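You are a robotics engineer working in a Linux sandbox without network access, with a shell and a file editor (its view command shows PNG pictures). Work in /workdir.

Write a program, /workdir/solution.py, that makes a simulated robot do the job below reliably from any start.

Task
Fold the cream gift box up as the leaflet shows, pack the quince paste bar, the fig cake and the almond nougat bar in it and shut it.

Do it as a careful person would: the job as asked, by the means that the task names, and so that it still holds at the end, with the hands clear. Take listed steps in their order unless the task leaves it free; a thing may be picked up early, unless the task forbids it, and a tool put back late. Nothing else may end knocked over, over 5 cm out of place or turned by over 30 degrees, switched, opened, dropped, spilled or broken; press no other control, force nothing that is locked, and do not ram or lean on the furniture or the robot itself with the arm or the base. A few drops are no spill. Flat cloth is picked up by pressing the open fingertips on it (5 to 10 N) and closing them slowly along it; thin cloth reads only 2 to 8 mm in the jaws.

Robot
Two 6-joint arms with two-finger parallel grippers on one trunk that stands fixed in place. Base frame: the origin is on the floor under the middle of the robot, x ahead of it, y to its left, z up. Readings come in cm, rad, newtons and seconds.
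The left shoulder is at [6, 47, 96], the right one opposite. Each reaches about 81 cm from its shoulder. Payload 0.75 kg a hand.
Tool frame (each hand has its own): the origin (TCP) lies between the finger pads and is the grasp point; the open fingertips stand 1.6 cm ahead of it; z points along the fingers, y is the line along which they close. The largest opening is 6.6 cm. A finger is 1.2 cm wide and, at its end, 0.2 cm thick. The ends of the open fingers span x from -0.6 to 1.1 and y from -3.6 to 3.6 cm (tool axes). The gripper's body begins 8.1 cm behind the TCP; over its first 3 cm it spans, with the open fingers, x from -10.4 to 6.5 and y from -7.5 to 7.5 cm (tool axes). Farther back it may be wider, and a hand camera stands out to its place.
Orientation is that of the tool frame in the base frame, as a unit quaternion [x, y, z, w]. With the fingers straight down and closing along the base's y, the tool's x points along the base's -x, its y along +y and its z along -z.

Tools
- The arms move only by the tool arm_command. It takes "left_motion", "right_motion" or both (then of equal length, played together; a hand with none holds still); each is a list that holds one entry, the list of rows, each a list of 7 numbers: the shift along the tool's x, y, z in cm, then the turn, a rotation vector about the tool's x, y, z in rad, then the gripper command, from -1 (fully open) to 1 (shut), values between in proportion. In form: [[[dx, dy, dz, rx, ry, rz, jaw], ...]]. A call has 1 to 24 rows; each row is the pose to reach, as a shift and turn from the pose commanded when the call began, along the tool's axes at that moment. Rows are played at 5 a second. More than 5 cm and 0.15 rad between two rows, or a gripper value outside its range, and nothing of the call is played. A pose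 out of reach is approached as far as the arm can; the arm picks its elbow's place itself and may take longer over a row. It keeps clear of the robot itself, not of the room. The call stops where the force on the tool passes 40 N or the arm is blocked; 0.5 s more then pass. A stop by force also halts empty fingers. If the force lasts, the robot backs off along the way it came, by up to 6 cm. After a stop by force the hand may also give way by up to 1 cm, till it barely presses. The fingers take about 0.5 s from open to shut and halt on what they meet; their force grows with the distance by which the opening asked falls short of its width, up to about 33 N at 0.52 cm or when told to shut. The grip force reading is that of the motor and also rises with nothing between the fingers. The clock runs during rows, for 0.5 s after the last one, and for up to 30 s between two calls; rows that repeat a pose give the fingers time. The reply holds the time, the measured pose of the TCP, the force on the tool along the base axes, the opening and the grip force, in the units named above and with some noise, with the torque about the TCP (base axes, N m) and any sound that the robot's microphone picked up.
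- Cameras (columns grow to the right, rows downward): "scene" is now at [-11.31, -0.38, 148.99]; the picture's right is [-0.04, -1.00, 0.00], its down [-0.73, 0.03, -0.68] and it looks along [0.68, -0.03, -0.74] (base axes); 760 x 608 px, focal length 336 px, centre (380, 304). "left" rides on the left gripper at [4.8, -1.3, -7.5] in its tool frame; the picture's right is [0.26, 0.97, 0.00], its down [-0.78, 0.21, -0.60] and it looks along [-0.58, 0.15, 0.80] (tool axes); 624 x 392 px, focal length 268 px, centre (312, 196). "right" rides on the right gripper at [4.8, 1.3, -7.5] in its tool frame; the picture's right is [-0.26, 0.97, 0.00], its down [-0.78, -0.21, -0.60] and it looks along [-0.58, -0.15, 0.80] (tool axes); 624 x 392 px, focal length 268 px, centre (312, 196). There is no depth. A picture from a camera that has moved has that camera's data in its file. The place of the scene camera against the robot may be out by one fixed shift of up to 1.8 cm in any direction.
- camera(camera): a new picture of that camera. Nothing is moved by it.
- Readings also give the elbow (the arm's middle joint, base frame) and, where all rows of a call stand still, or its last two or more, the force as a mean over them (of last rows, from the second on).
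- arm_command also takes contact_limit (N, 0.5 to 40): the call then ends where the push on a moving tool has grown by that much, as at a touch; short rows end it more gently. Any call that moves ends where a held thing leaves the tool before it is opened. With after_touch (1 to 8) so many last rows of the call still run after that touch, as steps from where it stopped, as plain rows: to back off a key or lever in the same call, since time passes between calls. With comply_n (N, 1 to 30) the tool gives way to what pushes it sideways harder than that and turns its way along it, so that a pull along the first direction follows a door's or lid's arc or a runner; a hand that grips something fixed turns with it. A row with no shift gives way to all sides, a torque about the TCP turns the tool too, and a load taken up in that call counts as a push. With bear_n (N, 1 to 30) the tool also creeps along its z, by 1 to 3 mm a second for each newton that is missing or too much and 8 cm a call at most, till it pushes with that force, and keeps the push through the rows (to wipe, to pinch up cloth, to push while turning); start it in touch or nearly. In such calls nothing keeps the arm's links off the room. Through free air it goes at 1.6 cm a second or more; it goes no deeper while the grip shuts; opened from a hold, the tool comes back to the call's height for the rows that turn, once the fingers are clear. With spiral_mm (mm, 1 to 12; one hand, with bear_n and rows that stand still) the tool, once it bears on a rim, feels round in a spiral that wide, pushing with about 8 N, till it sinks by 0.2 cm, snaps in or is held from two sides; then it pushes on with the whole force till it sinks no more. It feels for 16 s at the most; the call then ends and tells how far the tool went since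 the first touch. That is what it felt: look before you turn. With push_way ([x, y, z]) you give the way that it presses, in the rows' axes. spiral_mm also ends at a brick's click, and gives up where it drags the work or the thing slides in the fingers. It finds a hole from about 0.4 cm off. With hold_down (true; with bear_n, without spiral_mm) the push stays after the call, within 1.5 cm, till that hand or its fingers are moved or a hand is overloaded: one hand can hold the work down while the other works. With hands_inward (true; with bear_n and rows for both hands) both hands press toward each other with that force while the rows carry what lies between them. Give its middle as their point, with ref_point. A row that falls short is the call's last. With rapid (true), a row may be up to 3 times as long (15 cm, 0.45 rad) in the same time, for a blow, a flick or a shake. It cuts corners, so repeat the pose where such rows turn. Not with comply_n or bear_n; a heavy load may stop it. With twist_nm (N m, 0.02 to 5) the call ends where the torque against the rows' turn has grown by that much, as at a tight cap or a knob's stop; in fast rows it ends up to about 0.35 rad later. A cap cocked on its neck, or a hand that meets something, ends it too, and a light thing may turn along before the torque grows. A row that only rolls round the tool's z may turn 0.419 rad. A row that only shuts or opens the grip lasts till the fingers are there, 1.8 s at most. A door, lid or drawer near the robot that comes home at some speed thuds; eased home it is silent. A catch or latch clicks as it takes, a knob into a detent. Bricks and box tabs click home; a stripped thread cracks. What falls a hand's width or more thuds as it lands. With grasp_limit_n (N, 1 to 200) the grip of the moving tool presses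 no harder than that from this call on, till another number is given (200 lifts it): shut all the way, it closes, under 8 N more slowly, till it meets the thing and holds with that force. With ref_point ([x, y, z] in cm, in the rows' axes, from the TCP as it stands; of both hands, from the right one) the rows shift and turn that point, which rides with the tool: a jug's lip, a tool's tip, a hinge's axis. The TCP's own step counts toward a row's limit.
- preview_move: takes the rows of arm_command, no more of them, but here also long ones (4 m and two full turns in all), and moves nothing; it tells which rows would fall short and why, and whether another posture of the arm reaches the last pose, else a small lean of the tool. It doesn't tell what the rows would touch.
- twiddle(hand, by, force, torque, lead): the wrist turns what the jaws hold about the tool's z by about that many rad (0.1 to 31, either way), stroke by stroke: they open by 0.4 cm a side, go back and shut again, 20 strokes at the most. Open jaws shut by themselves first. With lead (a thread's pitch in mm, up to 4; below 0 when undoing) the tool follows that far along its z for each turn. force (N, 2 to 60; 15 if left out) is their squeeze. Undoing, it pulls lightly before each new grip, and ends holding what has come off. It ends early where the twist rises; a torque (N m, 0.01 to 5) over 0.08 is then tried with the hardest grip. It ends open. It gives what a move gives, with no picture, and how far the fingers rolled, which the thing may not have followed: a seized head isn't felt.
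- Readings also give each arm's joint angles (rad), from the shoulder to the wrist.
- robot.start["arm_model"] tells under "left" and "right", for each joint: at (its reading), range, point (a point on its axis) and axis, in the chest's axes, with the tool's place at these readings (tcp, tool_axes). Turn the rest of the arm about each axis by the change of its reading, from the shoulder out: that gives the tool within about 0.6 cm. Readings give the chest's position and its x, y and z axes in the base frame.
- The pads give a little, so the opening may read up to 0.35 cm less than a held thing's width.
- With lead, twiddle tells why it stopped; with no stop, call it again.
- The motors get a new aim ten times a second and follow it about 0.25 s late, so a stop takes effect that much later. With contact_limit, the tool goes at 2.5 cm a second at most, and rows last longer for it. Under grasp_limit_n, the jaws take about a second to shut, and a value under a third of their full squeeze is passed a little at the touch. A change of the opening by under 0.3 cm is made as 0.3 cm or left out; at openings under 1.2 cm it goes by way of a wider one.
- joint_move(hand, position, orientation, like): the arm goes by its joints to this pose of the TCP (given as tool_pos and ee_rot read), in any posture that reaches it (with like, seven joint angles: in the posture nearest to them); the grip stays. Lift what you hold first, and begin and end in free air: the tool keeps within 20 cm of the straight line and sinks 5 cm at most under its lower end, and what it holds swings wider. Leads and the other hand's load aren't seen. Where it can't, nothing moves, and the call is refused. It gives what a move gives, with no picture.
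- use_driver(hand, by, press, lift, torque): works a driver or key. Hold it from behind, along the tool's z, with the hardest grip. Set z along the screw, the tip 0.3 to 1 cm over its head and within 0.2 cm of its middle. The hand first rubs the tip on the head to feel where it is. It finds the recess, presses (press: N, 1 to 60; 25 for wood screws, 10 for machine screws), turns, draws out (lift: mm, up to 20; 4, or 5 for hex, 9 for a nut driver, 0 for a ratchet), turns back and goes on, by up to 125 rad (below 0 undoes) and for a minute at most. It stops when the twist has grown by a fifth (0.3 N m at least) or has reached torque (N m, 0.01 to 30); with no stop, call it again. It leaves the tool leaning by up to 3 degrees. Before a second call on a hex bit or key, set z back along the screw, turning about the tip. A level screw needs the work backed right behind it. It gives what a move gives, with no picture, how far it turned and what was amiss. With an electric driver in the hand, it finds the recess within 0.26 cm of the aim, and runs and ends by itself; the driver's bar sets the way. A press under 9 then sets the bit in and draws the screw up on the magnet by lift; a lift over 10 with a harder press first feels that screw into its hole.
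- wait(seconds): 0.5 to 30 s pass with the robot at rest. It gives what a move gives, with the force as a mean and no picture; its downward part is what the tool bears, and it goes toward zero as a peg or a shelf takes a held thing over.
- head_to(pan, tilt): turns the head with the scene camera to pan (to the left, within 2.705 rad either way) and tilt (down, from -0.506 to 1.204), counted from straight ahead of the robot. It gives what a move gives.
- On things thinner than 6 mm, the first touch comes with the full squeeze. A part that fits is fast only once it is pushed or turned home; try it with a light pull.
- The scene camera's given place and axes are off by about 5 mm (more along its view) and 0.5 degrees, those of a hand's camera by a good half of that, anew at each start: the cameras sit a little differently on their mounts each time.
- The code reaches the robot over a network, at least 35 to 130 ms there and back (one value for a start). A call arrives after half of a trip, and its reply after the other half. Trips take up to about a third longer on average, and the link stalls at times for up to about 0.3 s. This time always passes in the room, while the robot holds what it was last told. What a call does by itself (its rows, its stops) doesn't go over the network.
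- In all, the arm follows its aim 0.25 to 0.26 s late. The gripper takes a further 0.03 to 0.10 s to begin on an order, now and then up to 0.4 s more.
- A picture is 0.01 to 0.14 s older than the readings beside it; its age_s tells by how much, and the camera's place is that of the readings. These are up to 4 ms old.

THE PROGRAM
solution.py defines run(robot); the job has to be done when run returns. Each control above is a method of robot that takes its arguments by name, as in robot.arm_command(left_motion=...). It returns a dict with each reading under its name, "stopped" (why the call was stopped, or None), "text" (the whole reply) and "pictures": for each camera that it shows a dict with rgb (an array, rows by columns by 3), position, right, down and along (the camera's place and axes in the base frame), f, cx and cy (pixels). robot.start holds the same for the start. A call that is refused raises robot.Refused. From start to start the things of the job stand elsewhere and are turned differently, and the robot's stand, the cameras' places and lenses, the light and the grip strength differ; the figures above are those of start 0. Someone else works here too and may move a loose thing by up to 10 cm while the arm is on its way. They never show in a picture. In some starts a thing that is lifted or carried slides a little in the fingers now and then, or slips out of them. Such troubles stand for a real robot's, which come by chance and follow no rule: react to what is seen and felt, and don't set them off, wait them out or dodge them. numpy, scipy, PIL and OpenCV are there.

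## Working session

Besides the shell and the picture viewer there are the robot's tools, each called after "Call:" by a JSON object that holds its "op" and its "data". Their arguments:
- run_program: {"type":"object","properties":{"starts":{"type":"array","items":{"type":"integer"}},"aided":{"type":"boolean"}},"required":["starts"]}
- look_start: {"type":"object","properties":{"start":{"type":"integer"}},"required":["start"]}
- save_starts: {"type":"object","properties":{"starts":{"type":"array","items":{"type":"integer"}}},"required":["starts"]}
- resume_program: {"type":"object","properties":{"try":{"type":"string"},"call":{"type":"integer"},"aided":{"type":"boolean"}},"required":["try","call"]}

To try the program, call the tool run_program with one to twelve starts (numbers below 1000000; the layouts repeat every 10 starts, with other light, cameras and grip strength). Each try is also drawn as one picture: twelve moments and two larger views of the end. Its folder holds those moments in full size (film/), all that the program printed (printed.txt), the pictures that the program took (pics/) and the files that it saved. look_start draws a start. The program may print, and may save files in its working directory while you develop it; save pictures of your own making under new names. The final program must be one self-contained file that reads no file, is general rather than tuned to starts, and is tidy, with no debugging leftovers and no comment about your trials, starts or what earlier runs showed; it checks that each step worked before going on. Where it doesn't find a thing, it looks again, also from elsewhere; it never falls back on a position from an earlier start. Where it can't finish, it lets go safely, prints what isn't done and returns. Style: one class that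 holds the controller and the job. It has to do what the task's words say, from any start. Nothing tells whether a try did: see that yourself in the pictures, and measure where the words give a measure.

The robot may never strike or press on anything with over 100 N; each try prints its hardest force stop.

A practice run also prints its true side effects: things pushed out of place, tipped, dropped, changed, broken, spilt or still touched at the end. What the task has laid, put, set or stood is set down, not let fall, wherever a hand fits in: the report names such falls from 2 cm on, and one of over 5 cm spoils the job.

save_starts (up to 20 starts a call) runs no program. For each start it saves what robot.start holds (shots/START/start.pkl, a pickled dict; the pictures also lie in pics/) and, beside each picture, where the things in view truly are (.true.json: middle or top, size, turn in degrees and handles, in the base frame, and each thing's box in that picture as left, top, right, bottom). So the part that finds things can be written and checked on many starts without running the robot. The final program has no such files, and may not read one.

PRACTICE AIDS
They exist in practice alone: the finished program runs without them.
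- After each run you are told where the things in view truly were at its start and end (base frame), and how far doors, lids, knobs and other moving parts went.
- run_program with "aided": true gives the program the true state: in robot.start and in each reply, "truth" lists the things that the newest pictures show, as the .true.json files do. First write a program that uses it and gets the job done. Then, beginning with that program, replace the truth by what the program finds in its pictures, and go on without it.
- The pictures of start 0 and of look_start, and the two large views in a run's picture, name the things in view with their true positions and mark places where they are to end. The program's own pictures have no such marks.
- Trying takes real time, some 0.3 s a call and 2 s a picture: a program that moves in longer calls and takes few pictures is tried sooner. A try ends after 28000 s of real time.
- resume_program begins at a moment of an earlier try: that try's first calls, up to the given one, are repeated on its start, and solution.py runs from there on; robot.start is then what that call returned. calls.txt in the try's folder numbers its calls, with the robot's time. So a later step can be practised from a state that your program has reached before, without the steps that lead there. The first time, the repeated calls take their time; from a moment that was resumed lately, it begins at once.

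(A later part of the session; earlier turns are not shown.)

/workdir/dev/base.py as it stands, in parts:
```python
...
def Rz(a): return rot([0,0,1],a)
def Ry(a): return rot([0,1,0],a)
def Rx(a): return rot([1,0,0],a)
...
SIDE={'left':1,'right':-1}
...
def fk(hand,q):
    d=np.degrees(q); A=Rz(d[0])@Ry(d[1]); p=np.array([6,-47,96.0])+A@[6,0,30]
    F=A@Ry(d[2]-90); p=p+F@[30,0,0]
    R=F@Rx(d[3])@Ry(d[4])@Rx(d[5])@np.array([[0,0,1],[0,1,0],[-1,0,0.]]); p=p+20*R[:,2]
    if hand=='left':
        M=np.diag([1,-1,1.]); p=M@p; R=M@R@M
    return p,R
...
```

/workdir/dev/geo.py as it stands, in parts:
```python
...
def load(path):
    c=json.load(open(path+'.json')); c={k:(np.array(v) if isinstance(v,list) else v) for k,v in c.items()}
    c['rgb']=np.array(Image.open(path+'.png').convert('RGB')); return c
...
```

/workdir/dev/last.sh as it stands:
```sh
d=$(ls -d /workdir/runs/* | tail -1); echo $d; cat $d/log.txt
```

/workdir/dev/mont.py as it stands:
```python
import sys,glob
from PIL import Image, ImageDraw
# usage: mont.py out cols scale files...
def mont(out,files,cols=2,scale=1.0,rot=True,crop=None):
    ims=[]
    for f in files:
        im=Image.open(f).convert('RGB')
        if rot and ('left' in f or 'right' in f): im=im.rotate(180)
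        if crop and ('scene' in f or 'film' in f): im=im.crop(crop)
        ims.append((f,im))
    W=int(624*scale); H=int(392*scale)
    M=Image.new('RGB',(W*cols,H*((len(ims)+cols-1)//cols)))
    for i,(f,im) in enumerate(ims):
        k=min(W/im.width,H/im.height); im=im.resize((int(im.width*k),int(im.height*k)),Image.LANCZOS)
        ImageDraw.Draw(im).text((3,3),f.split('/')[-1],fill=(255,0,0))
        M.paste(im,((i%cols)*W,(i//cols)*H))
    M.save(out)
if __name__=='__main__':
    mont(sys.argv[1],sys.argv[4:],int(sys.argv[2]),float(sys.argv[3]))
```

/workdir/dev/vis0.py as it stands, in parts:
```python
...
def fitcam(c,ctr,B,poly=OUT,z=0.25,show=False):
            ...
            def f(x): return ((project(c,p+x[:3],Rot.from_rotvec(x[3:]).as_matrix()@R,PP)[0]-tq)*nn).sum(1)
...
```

View /workdir/v/a.png

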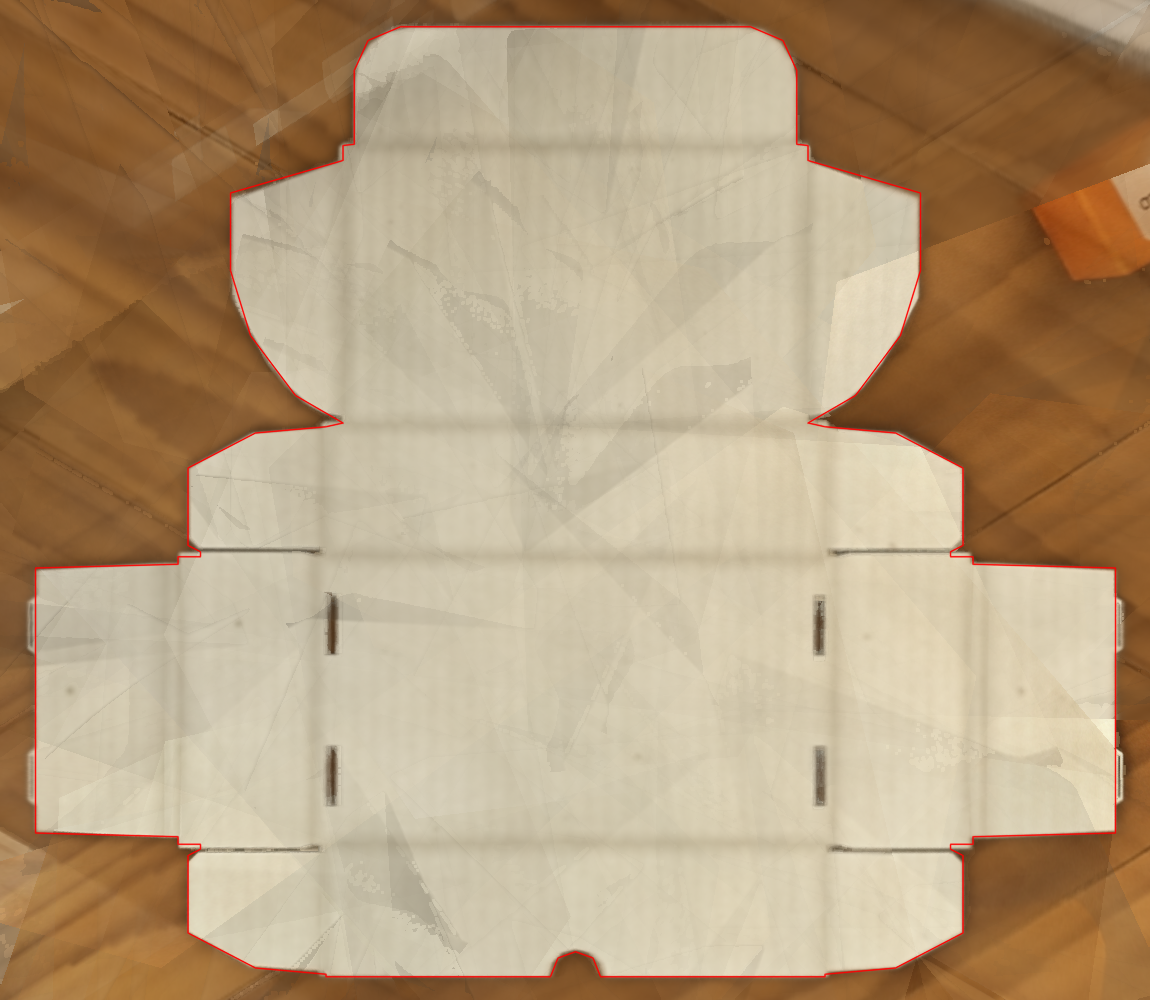

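```bash
cd /workdir; cat > dev/t5.py <<'EOF'
exec(open('dev/base.py').read()); exec(open('dev/vis0.py').read())
from scipy.optimize import least_squares
def grav(q):
    # gravity torque shape per joint from a potential with three point masses
    def U(q):
        d=np.degrees(q); A=Rz(d[0])@Ry(d[1]); e=A@[6,0,30]; F=A@Ry(d[2]-90); w=e+F@[30,0,0]
        R=F@Rx(d[3])@Ry(d[4])@Rx(d[5])@np.array([[0,0,1],[0,1,0],[-1,0,0.]])
        return 9.81*(0.8*e[2]*0.7+0.75*(e[2]+w[2])/2+0.75*(w+R@[-1,0,8])[2])/100
    return np.array([-(U(q+np.eye(6)[i]*1e-5)-U(q))/1e-5 for i in range(6)])
for s in (7,4):
    D=pickle.load(open(f'runs/007_start{s}/data.pkl','rb')); b=D['T']['box']; c=np.array([*b['centre'][:2],74.]); B=Rz(b['yaw'])
    for h in SIDE:
        O=[]
        for x in D['data']:
            if x['pic'] is None or x['h']!=h: continue
            F=fitcam(x['pic'],c,B)
            if F is None or F['rms']>0.6: continue
            p=np.array(x['r'][h+'_tool_pos']); R=Rot.from_quat(x['r'][h+'_ee_rot']).as_matrix()
            qr=np.array(x['r'][h+'_joint angles'])[[0,1,3,4,5,6]]; p,R=fk(h,qr)
            O.append((qr,R.T@(F['p0']-p),R.T@F['R0'],F,grav(qr)))
        print(s,h,len(O),'cam in tool',np.mean([o[1] for o in O],0),np.std([o[1] for o in O],0),Rot.from_matrix([o[2] for o in O]).mean().as_rotvec()*57.296, 'f',x['pic']['f'] if x['pic'] else '')
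        for mode in (0,1,2):
            def res(k):
                E=[]
                for q,cp,cR,F,g in O:
                    dq=k[:6]+(0 if mode==0 else k[12:18]*g if mode==1 else k[12:18]*np.tanh(g/0.05))
                    p,R=fk(h,q+dq); P=p+R@(cp+k[6:9]); Q=R@cR@Rot.from_rotvec(k[9:12]).as_matrix()
                    e=np.r_[P-F['p'],Rot.from_matrix(Q@F['R'].T).as_rotvec()]
                    E.append(e/np.hypot(F['sd'],[.05,.05,.05,.002,.002,.002]))
                return np.r_[np.ravel(E),k[:6]/0.04,k[6:9]/0.3,k[9:12]/0.006,k[12:18]/0.05]
            r=least_squares(res,np.zeros(18),loss='soft_l1'); k=r.x
            print('  mode',mode,'chi %.2f'%np.sqrt(np.mean(r.fun[:-18]**2)),'dq deg',np.degrees(k[:6]),'mount',k[6:9],np.degrees(k[9:12]),'g',np.degrees(k[12:]) if mode else '')
EOF
python3 dev/t5.py
```

```text
7 left 16 cam in tool [ 4.81 -1.3  -7.46] [0.04 0.03 0.03] [-31.27 -24.02  72.39] f 
  mode 0 chi 0.84 dq deg [ 0.05 -0.63  0.87  0.3  -1.11 -1.06] mount [-0.33  0.15  0.14] [0.29 0.2  0.15] g 
  mode 1 chi 0.78 dq deg [ 0.04 -0.83  0.47  0.41 -1.   -1.09] mount [-0.36  0.16  0.18] [0.2  0.23 0.17] g [ 0.    0.02  0.13  1.31 -0.28 -0.51]
  mode 2 chi 0.81 dq deg [ 0.04 -0.25  0.35  0.38 -1.04 -1.08] mount [-0.36  0.15  0.16] [0.23 0.21 0.16] g [-0.   -0.4   0.55  0.14 -0.04 -0.07]
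7 right 16 cam in tool [ 4.82  1.28 -7.62] [0.06 0.04 0.02] [-25.71 -33.45 100.77] f 
  mode 0 chi 1.39 dq deg [-1.85  0.87 -1.66  3.55  3.53 -1.85] mount [-0.13  0.15 -0.13] [0.22 0.26 0.11] g 
  mode 1 chi 1.21 dq deg [-1.83  1.47  0.07  3.63  3.4  -1.91] mount [-0.13  0.1  -0.15] [0.1  0.19 0.07] g [ 0.   -0.06 -0.64  0.31  1.66 -0.07]
  mode 2 chi 1.38 dq deg [-1.86  0.35 -0.64  3.58  3.64 -1.87] mount [-0.12  0.15 -0.14] [0.24 0.23 0.09] g [ 0.    0.54 -1.03  0.01 -0.16  0.  ]
4 left 16 cam in tool [ 4.86 -1.3  -7.48] [0.04 0.05 0.03] [-31.24 -23.98  72.41] f 
  mode 0 chi 1.13 dq deg [ 0.11 -0.3   0.69  1.97 -2.96  4.17] mount [ 0.06  0.22 -0.21] [-0.54  0.48  0.13] g 
  mode 1 chi 1.08 dq deg [ 0.11 -1.19  1.74  2.01 -2.86  4.21] mount [ 0.08  0.22 -0.16] [-0.56  0.47  0.13] g [-0.    0.12 -0.36  0.61  0.44  0.01]
  mode 2 chi 1.12 dq deg [ 0.11 -0.11  0.27  2.   -2.96  4.18] mount [ 0.04  0.22 -0.22] [-0.6   0.47  0.13] g [ 0.   -0.18  0.43  0.11  0.02 -0.07]
4 right 16 cam in tool [ 4.82  1.32 -7.63] [0.04 0.05 0.04] [-25.72 -33.44 100.81] f 
  mode 0 chi 0.73 dq deg [-1.31 -0.63  0.73  3.26  0.35  0.31] mount [ 0.16 -0.02 -0.28] [0.03 0.17 0.15] g 
  mode 1 chi 0.69 dq deg [-1.32 -0.15 -0.94  3.28  0.39  0.29] mount [ 0.14 -0.04 -0.3 ] [0.   0.15 0.14] g [ 0.   -0.06  0.56  0.39 -0.8  -2.53]
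  mode 2 chi 0.70 dq deg [-1.32 -0.24  0.29  3.26  0.51  0.29] mount [ 0.16 -0.01 -0.31] [0.01 0.17 0.15] g [ 0.   -0.37  0.45  0.01 -0.23 -0.3 ]
```

```bash
cd /workdir; cat > dev/t6.py <<'EOF'
exec(open('dev/base.py').read()); exec(open('dev/vis0.py').read())
from PIL import Image
D=pickle.load(open(f'runs/007_start7/data.pkl','rb'))
pic=[x['pic'] for x in D['data'] if x['pic'] and x['h']=='right']
im=np.max([p['rgb'].max(2) for p in pic],0)
cp=np.array([4.82,1.28,-7.62])+[-0.13,0.15,-0.13]; cR=Rot.from_rotvec(np.radians([-25.72,-33.45,100.79])).as_matrix()@Rot.from_rotvec(np.radians([.22,.26,.11])).as_matrix()
c=pic[0]; print(c['f'])
for (u,v),y in [((392,111),3.3),((393,138),3.3),((215,157),-3.3),((226,178),-3.3)]:
    d=cR@[(u-c['cx'])/c['f'],(v-c['cy'])/c['f'],1]; print(cp+d*(y-cp[1])/d[1])
Image.fromarray(np.clip(im*2.0,0,255).astype(np.uint8)).crop((150,80,470,260)).resize((1280,720),Image.BICUBIC).save('v/a.png')
EOF
python3 dev/t6.py
cat > dev/base2.py <<'EOF'
import numpy as np, time, json, pickle
from scipy.spatial.transform import Rotation as Rot
import cv2
np.set_printoptions(precision=2,suppress=True,linewidth=200)
def unit(v):
    v=np.asarray(v,float); return v/np.linalg.norm(v)
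def rot(axis,deg): return Rot.from_rotvec(unit(axis)*np.radians(deg)).as_matrix()
def Rz(a): a=np.radians(a); c,s=np.cos(a),np.sin(a); return np.array([[c,-s,0],[s,c,0],[0,0,1]])
def Ry(a): a=np.radians(a); c,s=np.cos(a),np.sin(a); return np.array([[c,0,s],[0,1,0],[-s,0,c]])
def Rx(a): a=np.radians(a); c,s=np.cos(a),np.sin(a); return np.array([[1,0,0],[0,c,-s],[0,s,c]])
DOWN=np.diag([-1.,1,-1]); SIDE={'left':1,'right':-1}; MIR=np.diag([1,-1,1.])
def lean(az,el,roll=0.0): return Rz(az+180)@Ry(el-90)@DOWN@Rz(roll)
TIP=np.array([0.1,0,1.6])
def ik(hand,p,R):
    p=np.array(p,float)
    if hand=='left': p=MIR@p; R=MIR@R@MIR
    w=p-20.0*R[:,2]-np.array([6,-47,96.0])
    q1=np.arctan2(w[1],w[0]); r=np.hypot(w[0],w[1]); d=np.hypot(r,w[2]); a=np.hypot(6,30); b=30.0
    e=np.arccos(np.clip((d*d-a*a-b*b)/(2*a*b),-1,1)); off=np.arctan2(6,30)
    q4=e+off; q2=np.arctan2(r,w[2])-np.arctan2(b*np.sin(e),a+b*np.cos(e))-off
    L=(Rz(np.degrees(q1))@Ry(np.degrees(q2+q4)-90)).T@R; z=L[:,2]
    q6=np.arccos(np.clip(z[0],-1,1)); q5=np.arctan2(z[1],-z[2])
    G=(Rx(np.degrees(q5))@Ry(np.degrees(q6))).T@L[:,1]
    return np.array([q1,q2,q4,q5,q6,np.arctan2(G[2],G[1])]),d
def fk(hand,q):
    d=np.degrees(q); A=Rz(d[0])@Ry(d[1]); p=np.array([6,-47,96.0])+A@[6,0,30]
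    F=A@Ry(d[2]-90); p=p+F@[30,0,0]
    R=F@Rx(d[3])@Ry(d[4])@Rx(d[5])@np.array([[0,0,1],[0,1,0],[-1,0,0.]]); p=p+20*R[:,2]
    return (MIR@p,MIR@R@MIR) if hand=='left' else (p,R)
LAG=np.array([0.002,0.0135,0.007,0.003,0.003,0.003]); SAG=np.array([0,0.013,-0.006,0,0.005,0])
def jawcmd(w): return float(np.clip(1-2*w/6.6,-1,1))
class Base:
    """poses are true fingertip poses (midpoint of the two tips)"""
    def __init__(s,robot,dq=None):
        s.r=robot; s.last=robot.start; s.dq=dq or {h:np.zeros(6) for h in SIDE}
        s.cmd={h:s.qread(h)-SAG for h in SIDE}; s.des={h:s.qread(h)+s.dq[h] for h in SIDE}
        s.way={h:np.zeros(6) for h in SIDE}; s.jaw={h:(1.0 if s.last[h+'_gripper_width']<0.5 else jawcmd(s.last[h+'_gripper_width'])) for h in SIDE}
        s.T={}; s.note(robot.start); s.f=open('log.txt','w'); s.verbose=True; s.c=np.array([0,0,74.]); s.B=np.eye(3)
    def log(s,*a): print(*a,file=s.f); s.f.flush()
    def note(s,r):
        s.seen=[]
        for t in r.get('truth',[]):
            n=t['name'].replace('cream gift box ','').replace('cream gift box','box'); s.T[n]=t; s.seen.append(n)
    def qread(s,h): return np.array(s.last[h+'_joint angles'])[[0,1,3,4,5,6]]
    def tip(s,h,q=None):
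        p,R=fk(h,s.qread(h)+s.dq[h] if q is None else q); return p+R@TIP,R
    def force(s,h): return np.array(s.last[h+'_contact_force'])
    def solve(s,h,p,R):
        q,d=ik(h,p-R@TIP,R); r=q-s.dq[h]
        if d>60.0 or r[4]>2.17 or abs(r[5])>3.0 or abs(r[3])>3.0 or r[1]>1.2: raise RuntimeError(f'unreachable {h} {p} {q} {d}')
        return q
    def path(s,h,pts,step=3.0,rstep=0.11):
        out=[]; p0,R0=s.tip(h,s.des[h]); j0=s.jaw[h]
        for w in pts:
            p=p0 if w[0] is None else np.asarray(w[0],float); R=R0 if len(w)<2 or w[1] is None else w[1]; j=j0 if len(w)<3 or w[2] is None else w[2]
            rv=Rot.from_matrix(R0.T@R).as_rotvec()
            n=int(max(1,np.ceil(np.linalg.norm(p-p0)/step-1e-6),np.ceil(np.linalg.norm(rv)/rstep)))
            out+=[(s.solve(h,p0+(p-p0)*k/n,R0@Rot.from_rotvec(rv*k/n).as_matrix()),j) for k in range(1,n+1)]
            p0,R0,j0=p,R,j
        return out
    def jpath(s,h,p,R,jaw=None,step=3.0,rstep=0.11):
        q0=s.des[h]; q1=s.solve(h,np.asarray(p,float),R); j=s.jaw[h] if jaw is None else jaw
        pa,pb=s.tip(h,q0)[0],s.tip(h,q1)[0]
        for n in range(1,200):
            P=[(pa+(pb-pa)*k/n,fk(h,q0+(q1-q0)*k/n)[1]) for k in range(n+1)]
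            if all(np.linalg.norm(a[0]-b[0])<=step and Rot.from_matrix(a[1].T@b[1]).magnitude()<=rstep for a,b in zip(P,P[1:])): break
        try: return [(s.solve(h,a,b),j) for a,b in P[1:]]
        except RuntimeError: return [(q0+(q1-q0)*k/(2*n),j) for k in range(1,2*n+1)]
    def play(s,paths,free=False,hold=0,**kw):
        n=max(len(v) for v in paths.values())+hold
        paths={h:v+[v[-1]]*(n-len(v)) for h,v in paths.items()}
        for i in range(0,n,24):
            args={}; q0={h:s.qread(h) for h in paths}
            for h,v in paths.items():
                a,A=fk(h,s.cmd[h]); rows=[]
                for q,j in v[i:i+24]:
                    s.way[h]=np.clip(s.way[h]+(q-s.des[h])/0.002,-1,1); s.des[h]=q
                    s.cmd[h]=q-s.dq[h]-SAG+LAG*s.way[h]; s.jaw[h]=j
                    p,R=fk(h,s.cmd[h]); rows.append([*map(float,A.T@(p-a)),*map(float,Rot.from_matrix(A.T@R).as_rotvec()),float(j)])
                args[h+'_motion']=[rows]
            s.last=s.r.arm_command(**args,**kw)
            extra=[l for l in s.last['text'].split('\n') if not l.startswith(('t:','left_','right_','chest','head','left joints','right joints'))]
            if extra: s.log('   TEXT',extra)
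            if s.last['stopped'] or any('reach' in e or 'short' in e for e in extra):
                for h in paths: s.cmd[h]=s.qread(h)-SAG; s.des[h]=s.qread(h)+s.dq[h]; s.way[h]*=0
                break
        else:
            if free:
                for h in paths: s.cmd[h]=s.cmd[h]+0.7*(s.qread(h)+s.dq[h]-s.des[h])*(abs(s.way[h])>0.99)
        if s.verbose:
            for h in paths:
                m,M=s.tip(h); p,R=s.tip(h,s.des[h])
                s.log(f"{s.last['t']:.1f}",h[0],'box',s.B.T@(m-s.c),'err',s.B.T@(m-p),'F',(s.B.T@s.force(h)).round(0),'w',s.last[h+'_gripper_width'])
        return s.last
    def go(s,h,pts,step=3.0,rstep=0.11,**kw): return s.play({h:s.path(h,pts,step,rstep)},**kw)
    def move(s,h,p=None,R=None,jaw=None,**kw): return s.go(h,[(p,R,jaw)],**kw)
    def fly(s,h,p,R,jaw=None): return s.play({h:s.jpath(h,p,R,jaw)},free=True,hold=1)
    def fly2(s,L,Rr): return s.play({'left':s.jpath('left',*L),'right':s.jpath('right',*Rr)},free=True,hold=1)
    def both(s,L,Rr,step=3.0,rstep=0.11,**kw): return s.play({'left':s.path('left',L,step,rstep),'right':s.path('right',Rr,step,rstep)},**kw)
    def pic(s,c):
        r=s.r.camera(camera=c); s.note(r); return r['pictures'][c]
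    def state(s,c='scene',tag=''):
        p=s.pic(c); b=s.T['box']
        s.log('STATE',tag,b['centre'],b['yaw'],b['tilt'],{n:s.T[n]['now'] for n in s.seen if 'now' in s.T[n] and abs(s.T[n]['now'])>0.5})
        return p
    def setbox(s):
        b=s.T['box']; s.c=np.array([*b['centre'][:2],74.0]); s.yaw=b['yaw']; s.B=Rz(s.yaw)
    def P(s,u,v,z): return s.c+s.B@[u,v,z]
    def L(s,az,el,roll=0): return lean(s.yaw+az,el,roll)
    def drag(s,goal,yaw,uv={'left':(-8,2),'right':(8,2)},tilt=25):
        s.setbox(); c=s.c; y0=s.yaw; dy=(yaw-y0+180)%360-180
        Rs={h:lean(SIDE[h]*110,90-tilt) for h in SIDE}
        P=lambda h,c,B,z:(c+B@[*uv[h],z],Rs[h],1)
        s.fly2(P('left',c,s.B,6),P('right',c,s.B,6))
        s.both([P('left',c,s.B,-0.2)],[P('right',c,s.B,-0.2)],step=1.5)
        g=np.array([*goal,74.0]); n=int(max(4,abs(dy)/8))
        L={h:[P(h,c+(g-c)*k/n,Rz(y0+dy*k/n),-0.2) for k in range(1,n+1)] for h in SIDE}
        s.both(L['left'],L['right'],step=1.0)
        e={h:(L[h][-1][0]-s.tip(h)[0])*[1,1,0] for h in SIDE}
        s.both([(L['left'][-1][0]+e['left'],)],[(L['right'][-1][0]+e['right'],)],step=0.5)
        s.both([(s.tip('left')[0]+[0,0,8],)],[(s.tip('right')[0]+[0,0,8],)],step=1.5,free=True)
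DQ7={'left':np.radians([0.05,-0.63,0.87,0.3,-1.11,-1.06]),'right':np.radians([-1.85,0.87,-1.66,3.55,3.53,-1.85])}
EOF
cat > dev/e6.py <<'EOF'
def run(robot):
    b=Base(robot,DQ7)
    b.fly2(((32,35,100),DOWN),((32,-35,100),DOWN))
    robot.head_to(pan=0.0,tilt=0.95)
    b.state()
    b.drag((38,0),-90)
    b.state(); b.setbox()
    b.fly('left',b.P(0,0,6),lean(110,60),1)
    b.move('left',b.P(0,0,-0.8),step=1.5)
    b.fly('right',b.P(23.5,0,8),b.L(0,45,90),1)
    b.move('right',b.P(23.5,0,2),free=True)
    b.move('right',b.P(23.5,0,-0.2),step=1)
    for u in (22.5,21.8,21.2,20.7):
        b.move('right',b.P(u,0,-0.1),step=1)
    b.state('right')
    for z in (0.5,1.0,2,3):
        b.move('right',b.P(20.7-z*0.2,0,z),step=0.5)
        b.state('right')
    b.state('scene')
EOF
cat dev/base2.py dev/e6.py > solution.py
```

```text
267.5
[1.03 3.3  1.21]
[-0.09  3.3   1.43]
[ 0.95 -3.3   1.26]
[-0.   -3.3   1.24]
```

Call:
{"op": "run_program", "data": {"starts": [7], "aided": true}}

```text
start 7: the program ran to its end; ended at 33 s after 28 calls; force stops 1, the hardest at 40 N; side effects: gift is still touched; picture: runs/008_start7/film.png
truly, at the start (base frame, cm): cream gift box middle [37.3, -10.1, 74.1], turned -60.0 degrees; quince paste bar middle [36.7, 33.9, 75.0], turned -105.0 degrees; cream gift box inside top [37.6, -9.9, 74.3], turned -60.0 degrees; fig cake middle [46.9, 31.6, 75.0], turned 27.0 degrees; almond nougat bar middle [30.0, -37.5, 75.0], turned -171.0 degrees; cream gift box left inner wall middle [27.8, 6.3, 74.1], turned to 0.0 degrees (shut 90.0, open 0.0); cream gift box left wall top middle [29.3, 3.8, 74.1], turned to 0.0 degrees (shut 90.0, open 0.0); cream gift box left back ear middle [38.2, 4.9, 74.1], turned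 to 0.0 degrees (shut 90.0, open 0.0); cream gift box front wall middle [30.1, -14.3, 74.1], turned to 0.0 degrees (shut 90.0, open 0.0); cream gift box left outer wall middle [30.8, 1.2, 74.1], turned to -0.0 degrees (shut 90.0, open 0.0); cream gift box right front ear middle [36.4, -25.0, 74.1], turned to -0.0 degrees (shut 90.0, open 0.0); cream gift box left lid wing middle [46.2, 8.0, 74.1], turned to 0.0 degrees (shut 90.0, open 0.0); cream gift box right outer wall middle [43.8, -21.3, 74.1], turned to -0.0 degrees (shut 90.0, open 0.0); cream gift box left front ear middle [23.9, -3.4, 74.1], turned to -0.0 degrees (shut 90.0, open 0.0); cream gift box right wall top middle [45.3, -23.9, 74.1], turned to 0.0 degrees (shut 90.0, open 0.0); cream gift box back wall middle [44.6, -5.8, 74.1], turned to -0.0 degrees (shut 90.0, open 0.0)
truly, at the end (base frame, cm): cream gift box middle [37.9, -2.1, 74.1], turned -78.0 degrees; quince paste bar middle [36.7, 33.9, 75.0], turned -105.0 degrees; cream gift box inside top [38.3, -2.1, 74.3], turned -78.0 degrees; fig cake middle [46.9, 31.6, 75.0], turned 27.0 degrees; almond nougat bar middle [30.0, -37.5, 75.0], turned -171.0 degrees; cream gift box right inner wall middle [42.0, -20.6, 74.2], turned to 0.0 degrees (shut 90.0, open 0.0); cream gift box right wall top middle [41.3, -17.8, 74.2], turned to -0.0 degrees (shut 90.0, open 0.0); cream gift box front wall middle [29.7, -4.0, 74.2], turned to 0.1 degrees (shut 90.0, open 0.0); cream gift box right outer wall middle [40.7, -14.8, 74.2], turned to 0.0 degrees (shut 90.0, open 0.0); cream gift box back wall middle [46.1, -0.3, 74.2], turned to 0.0 degrees (shut 90.0, open 0.0); cream gift box right front ear middle [32.5, -16.2, 74.2], turned to 0.0 degrees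 (shut 90.0, open 0.0); cream gift box right back ear middle [48.6, -12.6, 74.2], turned to 0.0 degrees (shut 90.0, open 0.0); cream gift box left outer wall middle [35.1, 10.5, 74.2], turned to 0.1 degrees (shut 90.0, open 0.0); cream gift box left front ear middle [27.1, 8.3, 74.2], turned to 0.0 degrees (shut 90.0, open 0.0); cream gift box left back ear middle [43.2, 11.9, 74.2], turned to 0.0 degrees (shut 90.0, open 0.0); cream gift box left wall top middle [34.4, 13.5, 74.2], turned to -0.0 degrees (shut 90.0, open 0.0)
truly, parts that move: cream gift box left inner wall turns from 90 (shut) to 0 (open) degrees: 0 at the start, 0 to 0 on the way, -0 at the end; cream gift box left wall top turns from 90 (shut) to 0 (open) degrees: 0 at the start, 0 to 0 on the way, -0 at the end; cream gift box left back ear turns from 90 (shut) to 0 (open) degrees: 0 at the start, 0 to 0 on the way, 0 at the end; cream gift box front wall turns from 90 (shut) to 0 (open) degrees: 0 at the start, 0 to 0.1 on the way, 0.1 at the end; cream gift box left outer wall turns from 90 (shut) to 0 (open) degrees: -0 at the start, -0 to 0.1 on the way, 0.1 at the end; cream gift box right front ear turns from 90 (shut) to 0 (open) degrees: -0 at the start, -0 to -0 on the way, 0 at the end; cream gift box left lid wing turns from 90 (shut) to 0 (open) degrees: 0 at the start, 0 to 0 on the way, 0 at the end; cream gift box right outer wall turns from 90 (shut) to 0 (open) degrees: -0 at the start, -0 to -0 on the way, 0 at the end
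```

```bash
cd /workdir; sh dev/last.sh; d=$(ls -d runs/* | tail -1); python3 dev/mont.py v/b.png 3 0.7 $(ls $d/pics/*.png | tail -6)
```

```text
/workdir/runs/008_start7
2.4 l box [31.99 34.77 26.13] err [-0.01 -0.23  0.13] F [ 6. -3.  2.] w 6.61
2.4 r box [ 31.97 -34.99  26.04] err [-0.03  0.01  0.04] F [6. 4. 2.] w 6.61
STATE  [37.3, -10.1, 74.1] -60.0 0 {}
7.5 l box [-8.33  2.04  5.51] err [-0.33  0.04 -0.49] F [-8. -0.  2.] w 0.0
7.5 r box [8.1  1.63 5.58] err [ 0.1  -0.37 -0.42] F [ 1. -7.  3.] w 0.0
   TEXT ['stops so far: 1, the hardest at 40 N', 'stopped in row 5 (left hand): the force on the tool passed its limit at 40 N (the readings are from after the stop); the commanded pose is now the measured one']
9.6 l box [-7.76  2.25  0.71] err [0. 0. 0.] F [-2. -1.  0.] w 0.02
9.6 r box [8.24 2.5  0.45] err [0. 0. 0.] F [ 0. -1.  2.] w 0.0
   TEXT ['stops so far: 1, the hardest at 40 N']
12.8 l box [-13.43  10.2    0.73] err [ 0.89 -1.19  0.93] F [ 7. -2.  3.] w 0.02
12.8 r box [1.27 4.54 0.29] err [1.73 1.15 0.49] F [ 5. -4. 10.] w 0.0
   TEXT ['stops so far: 1, the hardest at 40 N']
14.4 l box [-14.44  11.69   0.75] err [ 0.77 -0.89  0.95] F [ 6. -0.  0.] w 0.04
14.4 r box [-1.08  3.11  0.4 ] err [1.12 0.87 0.6 ] F [ 1.  7. -1.] w 0.0
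   TEXT ['stops so far: 1, the hardest at 40 N']
16.4 l box [-14.46  11.63   8.64] err [-0.02 -0.06 -0.11] F [ 1.  0. -5.] w 0.0
16.4 r box [-1.03  2.9   8.01] err [ 0.05 -0.21 -0.39] F [-0. -0. -7.] w 0.0
STATE  [37.2, -1.2, 74.2] -78.0 0 {}
   TEXT ['stops so far: 1, the hardest at 40 N']
18.1 l box [-0.42  0.84  5.93] err [-0.42  0.84 -0.07] F [-10.  -2.   4.] w 0.0
   TEXT ['stops so far: 1, the hardest at 40 N']
19.7 l box [ 1.05 -0.51  0.76] err [ 1.05 -0.51  1.56] F [-11.  -4.  19.] w 0.0
   TEXT ['stops so far: 1, the hardest at 40 N']
22.8 r box [23.31  0.04  7.95] err [-0.19  0.04 -0.05] F [1. 1. 2.] w 0.0
   TEXT ['stops so far: 1, the hardest at 40 N']
23.8 r box [23.43 -0.    1.97] err [-0.07 -0.   -0.03] F [ 1. -6.  4.] w 0.0
   TEXT ['stops so far: 1, the hardest at 40 N']
25.0 r box [23.49  0.04 -0.01] err [-0.01  0.04  0.19] F [ 1. -8.  6.] w 0.0
   TEXT ['stops so far: 1, the hardest at 40 N']
26.0 r box [22.96  0.29 -0.01] err [0.46 0.29 0.09] F [ 1.  5. -4.] w 0.0
   TEXT ['stops so far: 1, the hardest at 40 N']
26.8 r box [22.58  0.4   0.  ] err [0.78 0.4  0.1 ] F [3. 1. 0.] w 0.0
   TEXT ['stops so far: 1, the hardest at 40 N']
27.6 r box [22.6   0.74 -0.01] err [1.4  0.74 0.09] F [ 7.  2. -0.] w 0.0
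   TEXT ['stops so far: 1, the hardest at 40 N']
28.4 r box [22.56  0.82 -0.04] err [1.86 0.82 0.06] F [7. 0. 2.] w 0.0
STATE  [37.9, -2.1, 74.1] -78.0 0 {}
   TEXT ['stops so far: 1, the hardest at 40 N']
29.5 r box [20.58 -0.08  0.43] err [-0.02 -0.08 -0.07] F [-0.  8. -8.] w 0.0
STATE  [37.9, -2.1, 74.1] -78.0 0 {}
   TEXT ['stops so far: 1, the hardest at 40 N']
30.5 r box [20.55 -0.14  0.99] err [ 0.05 -0.14 -0.01] F [-0.  6. -7.] w 0.0
STATE  [37.9, -2.1, 74.1] -78.0 0 {}
   TEXT ['stops so far: 1, the hardest at 40 N']
31.8 r box [20.47 -0.11  1.97] err [ 0.17 -0.11 -0.03] F [-1.  8. -6.] w 0.0
STATE  [37.9, -2.1, 74.1] -78.0 0 {}
   TEXT ['stops so far: 1, the hardest at 40 N']
33.1 r box [20.26 -0.04  2.98] err [ 0.16 -0.04 -0.02] F [-0.  7. -8.] w 0.0
STATE  [37.9, -2.1, 74.1] -78.0 0 {}
STATE  [37.9, -2.1, 74.1] -78.0 0 {}
```

View /workdir/v/b.png

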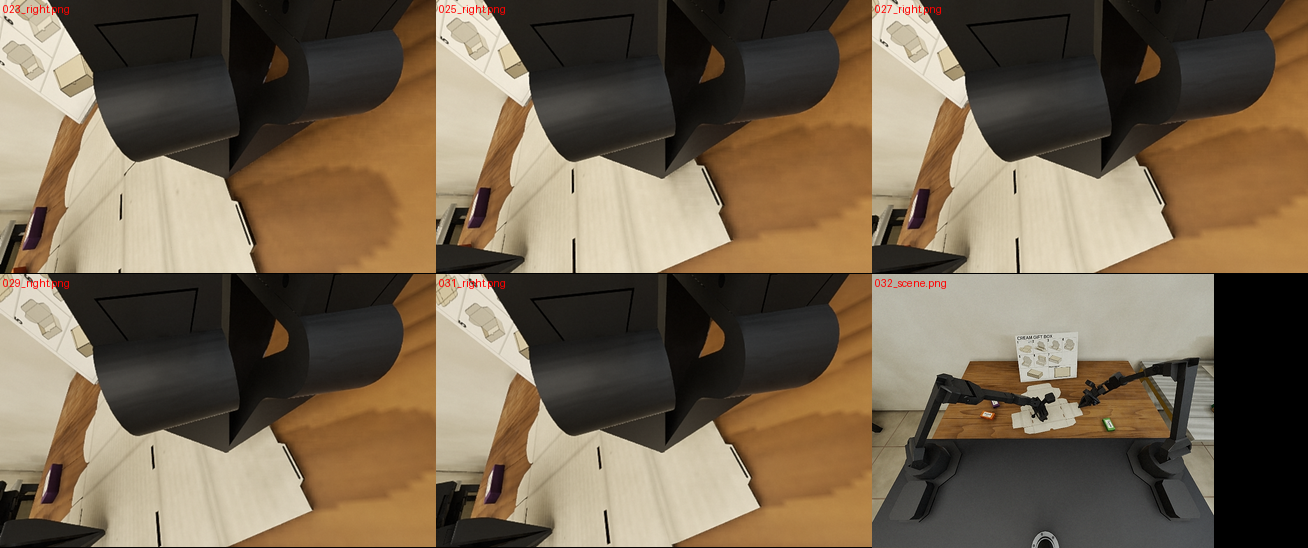

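```bash
cd /workdir; cat > dev/t7.py <<'EOF'
exec(open('dev/base2.py').read())
from scipy.optimize import least_squares
np.set_printoptions(precision=3)
def jac(h,q):
    p,R=fk(h,q); J=np.zeros((6,6))
    for i in range(6):
        d=np.zeros(6); d[i]=1e-5; p2,R2=fk(h,q+d)
        J[:3,i]=(p2-p)/1e-5/100; J[3:,i]=Rot.from_matrix(R2@R.T).as_rotvec()/1e-5
    return J
# vertical press of run 004
h='right'; q=ik(h,[41,-8,75.7],DOWN)[0]; J=jac(h,q); dq=np.linalg.solve(J,[0,0,-0.01,0,0,0]); tau=-J.T@[-6.3,-7,14.6,0,0,0]
print('q',q,'dq',dq,'tau',tau,'K',tau/dq)
for s in (7,4):
    D=pickle.load(open(f'runs/007_start{s}/data.pkl','rb'))
    for h in SIDE:
        X=[x for x in D['data'] if x['h']==h]
        qr=np.array([np.array(x['r'][h+'_joint angles'])[[0,1,3,4,5,6]] for x in X]); qa=np.array([ik(h,*x['aim'])[0] for x in X])
        F=np.array([x['r'][h+'_contact_force'] for x in X]); T=np.array([x['r'][h+'_torque'] for x in X])
        sm=np.array([x['pic'] is None for x in X])[1:]
        dE=np.diff(qa-qr,axis=0)[sm]; dF=np.diff(F,axis=0)[sm]; dT=np.diff(T,axis=0)[sm]; Js=[jac(h,q) for q in qr[1:][sm]]
        for name,tau in [('F only',np.array([J[:3].T@f for J,f in zip(Js,dF)])),('F-T',np.array([J.T@np.r_[f,-t] for J,f,t in zip(Js,dF,dT)])),('F+T',np.array([J.T@np.r_[f,t] for J,f,t in zip(Js,dF,dT)]))]:
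            print(s,h,name,'K',np.array([-(tau[:,j]@dE[:,j])/(dE[:,j]@dE[:,j]) for j in range(6)]).round(0),'corr',np.array([np.corrcoef(tau[:,j],dE[:,j])[0,1] for j in range(6)]).round(2))
        if s==7 and h=='right':
            for k in range(8): print(dE[k],dF[k],dT[k],-Js[k].T@np.r_[dF[k],dT[k]])
EOF
python3 dev/t7.py
```

```text
q [0.839 0.859 1.249 0.    1.033 0.839] dq [-0.     0.019 -0.     0.    -0.019  0.   ] tau [-0.007  5.739  0.433 -0.002 -1.884  0.   ] K [ 9.810e+10  2.978e+02 -1.148e+03 -3.141e+11  9.970e+01  0.000e+00]
7 left F only K [  37.  -19.  407.  -21. -416.   -0.] corr [-0.16  0.25 -0.93  0.48  0.64   nan]
7 left F-T K [  33.  -25.  425.  -46. -467.    8.] corr [-0.13  0.29 -0.93  0.72  0.68 -0.56]
7 left F+T K [  40.  -12.  388.    3. -365.   -8.] corr [-0.18  0.2  -0.93 -0.08  0.6   0.56]
7 right F only K [  40.  -14.  336.  -38. -276.   -0.] corr [-0.18  0.2  -0.9   0.51  0.55   nan]
7 right F-T K [  37.  -22.  353.  -59. -325.    5.] corr [-0.16  0.28 -0.9   0.62  0.6  -0.5 ]
7 right F+T K [  43.   -6.  318.  -17. -227.   -5.] corr [-0.2   0.1  -0.89  0.28  0.49  0.5 ]
[-0.006  0.    -0.001  0.004  0.007 -0.006] [-2.5 -3.3 -1.4] [ 0.27 -0.22 -0.06] [-0.079 -0.701 -1.514  0.044 -0.477 -0.003]
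[ 0.007 -0.004  0.016 -0.007 -0.008  0.012] [7.8 7.  2.2] [-0.24  0.34  0.02] [ 1.524  1.602  3.805 -0.05   1.596 -0.099]
[-0.004 -0.011 -0.007  0.     0.008 -0.001] [-1.2  0.3 -4.3] [ 0.32 -0.29 -0.05] [-0.573 -1.881 -1.253  0.    -0.143  0.028]
[ 0.002  0.001 -0.001 -0.001 -0.006 -0.004] [ 1.5 -0.5 -0.5] [0.04 0.31 0.09] [ 0.412 -0.368  0.036  0.02  -0.018 -0.06 ]
[ 0.     0.019 -0.012 -0.005  0.007  0.007] [-15.9  -4.3   5.1] [ 0.07 -0.27 -0.18] [-1.754  0.878 -4.262  0.219 -2.682 -0.047]
[ 0.003 -0.022  0.012  0.002  0.001  0.001] [16.5  4.  -5. ] [-0.02  0.   -0.02] [ 2.163 -0.685  4.632 -0.24   3.156 -0.016]
[ 0.006  0.005 -0.002  0.003  0.002 -0.004] [2.2 3.9 0.2] [ 0.02 -0.03 -0.03] [-0.212  0.706  1.298  0.227  0.776 -0.032]
[-0.    -0.001 -0.002  0.003  0.    -0.005] [-1.2 -5.6 -1.8] [ 0.05 -0.14  0.07] [ 1.305 -1.699 -2.009 -0.091 -1.07   0.043]
4 left F only K [  25.   -5.  274.  -40. -220.   -0.] corr [-0.08  0.05 -0.88  0.47  0.57   nan]
4 left F-T K [  39.  -14.  290.  -59. -261.    6.] corr [-0.12  0.13 -0.88  0.57  0.61 -0.41]
4 left F+T K [  11.    4.  258.  -21. -179.   -6.] corr [-0.04 -0.06 -0.87  0.3   0.5   0.41]
4 right F only K [  73.  -44.  369.  -37. -434.   -0.] corr [-0.4   0.51 -0.88  0.55  0.63   nan]
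4 right F-T K [  76.  -53.  386.  -61. -486.    4.] corr [-0.38  0.54 -0.88  0.67  0.65 -0.36]
4 right F+T K [  69.  -35.  352.  -13. -382.   -4.] corr [-0.42  0.47 -0.89  0.25  0.59  0.36]
numpy/lib/_function_base_impl.py:3065: RuntimeWarning: invalid value encountered in divide
  c /= stddev[:, None]
numpy/lib/_function_base_impl.py:3066: RuntimeWarning: invalid value encountered in divide
  c /= stddev[None, :]
```

```bash
cd /workdir; python3 - <<'EOF'
s=open('dev/base2.py').read()
s=s.replace("TIP=np.array([0.1,0,1.6])","TIP=np.array([0.47,0,1.4])")
s=s.replace("def jawcmd(w)","""STIFF=np.array([150,300,300,25,80,15.])
def jac(h,q):
    p,R=fk(h,q); p=p+R@TIP; J=np.zeros((3,6))
    for i in range(6):
        d=np.zeros(6); d[i]=1e-5; p2,R2=fk(h,q+d); J[:,i]=(p2+R2@TIP-p)/1e-5/100
    return J
def jawcmd(w)""")
s=s.replace("s.T={}; s.note","s.push={h:np.zeros(3) for h in SIDE}; s.raw=[]; s.T={}; s.note")
s=s.replace("""out=[]; p0,R0=s.tip(h,s.des[h]); j0=s.jaw[h]""","""out=[]; p0,R0=s.tip(h,s.des[h]); j0=s.jaw[h]; f0=s.push[h]""")
s=s.replace("""            rv=Rot.from_matrix(R0.T@R).as_rotvec()
            n=int(max(1,""","""            rv=Rot.from_matrix(R0.T@R).as_rotvec(); f=f0 if len(w)<4 or w[3] is None else np.asarray(w[3],float)
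            n=int(max(1,np.ceil(np.linalg.norm(f-f0)/5),""")
s=s.replace("""as_matrix()),j) for k in range(1,n+1)]
            p0,R0,j0=p,R,j""","""as_matrix()),j,f0+(f-f0)*k/n) for k in range(1,n+1)]
            p0,R0,j0,f0=p,R,j,f""")
s=s.replace("return [(s.solve(h,a,b),j) for","return [(s.solve(h,a,b),j,np.zeros(3)) for").replace("*k/(2*n),j) for","*k/(2*n),j,np.zeros(3)) for")
s=s.replace("for q,j in v[i:i+24]:","for q,j,f in v[i:i+24]:").replace("+LAG*s.way[h]; s.jaw[h]=j","+LAG*s.way[h]+jac(h,q).T@f/STIFF; s.jaw[h]=j; s.push[h]=f")
s=s.replace("('t:','left_',","('stops so','t:','left_',")
s=s.replace("s.way[h]*=0","s.way[h]*=0; s.push[h]=np.zeros(3)")
s=s.replace("def move(s,h,p=None,R=None,jaw=None,**kw): return s.go(h,[(p,R,jaw)],**kw)","def move(s,h,p=None,R=None,jaw=None,F=None,**kw): return s.go(h,[(p,R,jaw,F)],**kw)")
s=s.replace("        if s.verbose:\n","        for h in paths: s.raw.append(dict(h=h,t=s.last['t'],des=s.des[h],cmd=s.cmd[h],way=s.way[h].copy(),q=s.qread(h),dq=s.dq[h],F=s.force(h),push=s.push[h]))\n        pickle.dump(s.raw,open('raw.pkl','wb'))\n        if s.verbose:\n")
a=s.index("    def drag("); b=s.index("DQ7=")
s=s[:a]+'''    def low(s,R,w=0.0):
        """how far the lowest fingertip corner lies below the tip point"""
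        return -min((R@[x,y,0])[2] for x in (-0.55,0.55) for y in (-w/2-0.2,w/2+0.2))
    def press(s,pts,N=12):
        s.fly2(*[(pts[h][0]+[0,0,5],pts[h][1],1) for h in SIDE]) if len(pts)==2 else [s.fly(h,p+[0,0,5],R,1) for h,(p,R) in pts.items()]
        s.play({h:s.path(h,[(p+[0,0,1.5],R)],1.5) for h,(p,R) in pts.items()},free=True)
        s.play({h:s.path(h,[(p+[0,0,s.low(R)],R),(None,None,None,[0,0,-N])],0.5) for h,(p,R) in pts.items()})
    def drag(s,goal,yaw,uv={'left':(-8,2),'right':(8,2)},tilt=25):
        s.setbox(); c=s.c; y0=s.yaw; dy=(yaw-y0+180)%360-180
        Rs={h:lean(SIDE[h]*110,90-tilt) for h in SIDE}
        s.press({h:(s.P(*uv[h],0.3),Rs[h]) for h in SIDE},8)
        P=lambda h,c,B:(c+B@[*uv[h],0.3+s.low(Rs[h])],Rs[h],1)
        g=np.array([*goal,74.0]); n=int(max(4,abs(dy)/8))
        L={h:[P(h,c+(g-c)*k/n,Rz(y0+dy*k/n)) for k in range(1,n+1)] for h in SIDE}
        s.both(L['left'],L['right'],step=1.0)
        e={h:(L[h][-1][0]-s.tip(h)[0])*[1,1,0] for h in SIDE}
        s.both([(L['left'][-1][0]+e['left'],)],[(L['right'][-1][0]+e['right'],)],step=0.5)
        s.both(*[[(s.tip(h)[0],None,None,[0,0,0]),(s.tip(h)[0]+[0,0,6],)] for h in SIDE],step=1.5,free=True)
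'''+s[b:]
open('dev/base2.py','w').write(s)
EOF
cat > dev/e6.py <<'EOF'
def run(robot):
    b=Base(robot,DQ7)
    b.fly2(((32,35,100),DOWN),((32,-35,100),DOWN))
    robot.head_to(pan=0.0,tilt=0.95)
    b.state()
    b.drag((38,0),-90)
    b.state(); b.setbox()
    b.fly('right',b.P(21,0,10),b.L(0,60,90),-1)
    b.press({'left':(b.P(-2,0,0.3),lean(110,65))},15)
    b.state(); b.setbox()
    for el in (65,40):
        R=b.L(0,el,90); off=R@[0,3.3,0]; off*=-np.sign(off[2])
        b.fly('right',b.P(22.8,0,4)-off,R,-1)
        b.move('right',b.P(22.8,0,1.2)-off,free=True)
        b.move('right',b.P(22.8,0,0.0)-off,F=[0,0,-2],step=0.5)
        b.log('offset',b.B.T@off)
        for u in (21.5,20.9):
            b.move('right',b.P(u,0,0.0)-off,step=0.5)
        b.state('right')
        for z in (0.4,1.0,2):
            b.move('right',b.P(20.9-z*0.3,0,z)-off,F=[0,0,0],step=0.25)
            b.state('right')
        if b.T['right outer wall']['now']>2 or b.T['right inner wall']['now']>2 or b.T['right wall top']['now']>2: break
    b.state('scene')
EOF
cat dev/base2.py dev/e6.py > solution.py
```

```text
(no output)
```

Call:
{"op": "run_program", "data": {"starts": [7], "aided": true}}

```text
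start 7: the program ran to its end; ended at 45 s after 40 calls; force stops 0; side effects: gift is still touched; gift right inner is still touched; picture: runs/009_start7/film.png
truly, at the start (base frame, cm): cream gift box middle [37.3, -10.1, 74.1], turned -60.0 degrees; quince paste bar middle [36.7, 33.9, 75.0], turned -105.0 degrees; cream gift box inside top [37.6, -9.9, 74.3], turned -60.0 degrees; fig cake middle [46.9, 31.6, 75.0], turned 27.0 degrees; almond nougat bar middle [30.0, -37.5, 75.0], turned -171.0 degrees; cream gift box left inner wall middle [27.8, 6.3, 74.1], turned to 0.0 degrees (shut 90.0, open 0.0); cream gift box left wall top middle [29.3, 3.8, 74.1], turned to 0.0 degrees (shut 90.0, open 0.0); cream gift box left back ear middle [38.2, 4.9, 74.1], turned to 0.0 degrees (shut 90.0, open 0.0); cream gift box front wall middle [30.1, -14.3, 74.1], turned to 0.0 degrees (shut 90.0, open 0.0); cream gift box left outer wall middle [30.8, 1.2, 74.1], turned to -0.0 degrees (shut 90.0, open 0.0); cream gift box right front ear middle [36.4, -25.0, 74.1], turned to -0.0 degrees (shut 90.0, open 0.0); cream gift box left lid wing middle [46.2, 8.0, 74.1], turned to 0.0 degrees (shut 90.0, open 0.0); cream gift box right outer wall middle [43.8, -21.3, 74.1], turned to -0.0 degrees (shut 90.0, open 0.0); cream gift box left front ear middle [23.9, -3.4, 74.1], turned to -0.0 degrees (shut 90.0, open 0.0); cream gift box right wall top middle [45.3, -23.9, 74.1], turned to 0.0 degrees (shut 90.0, open 0.0); cream gift box back wall middle [44.6, -5.8, 74.1], turned to -0.0 degrees (shut 90.0, open 0.0)
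truly, at the end (base frame, cm): cream gift box middle [37.5, -2.5, 74.1], turned -75.0 degrees; quince paste bar middle [36.7, 33.9, 75.0], turned -105.0 degrees; cream gift box inside top [37.9, -2.4, 74.3], turned -75.0 degrees; fig cake middle [46.9, 31.6, 75.0], turned 27.0 degrees; almond nougat bar middle [30.0, -37.5, 75.0], turned -171.0 degrees; cream gift box right inner wall middle [42.3, -20.6, 75.8], turned to 3.7 degrees (shut 90.0, open 0.0); cream gift box right wall top middle [41.6, -17.9, 75.0], turned to 4.3 degrees (shut 90.0, open 0.0); cream gift box right outer wall middle [40.8, -15.0, 74.5], turned to 8.3 degrees (shut 90.0, open 0.0); cream gift box front wall middle [29.4, -4.6, 74.2], turned to 0.1 degrees (shut 90.0, open 0.0); cream gift box back wall middle [45.6, -0.3, 74.2], turned to 0.0 degrees (shut 90.0, open 0.0); cream gift box left outer wall middle [34.2, 10.1, 74.2], turned to 0.1 degrees (shut 90.0, open 0.0); cream gift box right back ear middle [48.7, -12.5, 74.2], turned to 0.0 degrees (shut 90.0, open 0.0); cream gift box right front ear middle [32.7, -16.7, 74.2], turned to 0.0 degrees (shut 90.0, open 0.0); cream gift box left front ear middle [26.3, 7.5, 74.2], turned to 0.0 degrees (shut 90.0, open 0.0); cream gift box left back ear middle [42.3, 11.7, 74.2], turned to 0.0 degrees (shut 90.0, open 0.0); cream gift box left wall top middle [33.4, 13.0, 74.2], turned to -0.0 degrees (shut 90.0, open 0.0)
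truly, parts that move: cream gift box left inner wall turns from 90 (shut) to 0 (open) degrees: 0 at the start, 0 to 0 on the way, -0 at the end; cream gift box left wall top turns from 90 (shut) to 0 (open) degrees: 0 at the start, 0 to 0 on the way, -0 at the end; cream gift box left back ear turns from 90 (shut) to 0 (open) degrees: 0 at the start, 0 to 0 on the way, 0 at the end; cream gift box front wall turns from 90 (shut) to 0 (open) degrees: 0 at the start, 0 to 0.1 on the way, 0.1 at the end; cream gift box left outer wall turns from 90 (shut) to 0 (open) degrees: -0 at the start, -0 to 0.1 on the way, 0.1 at the end; cream gift box right front ear turns from 90 (shut) to 0 (open) degrees: -0 at the start, -0 to -0 on the way, 0 at the end; cream gift box left lid wing turns from 90 (shut) to 0 (open) degrees: 0 at the start, 0 to 0 on the way, 0 at the end; cream gift box right outer wall turns from 90 (shut) to 0 (open) degrees: -0 at the start, -0 to 8.3 on the way, 8.3 at the end
```

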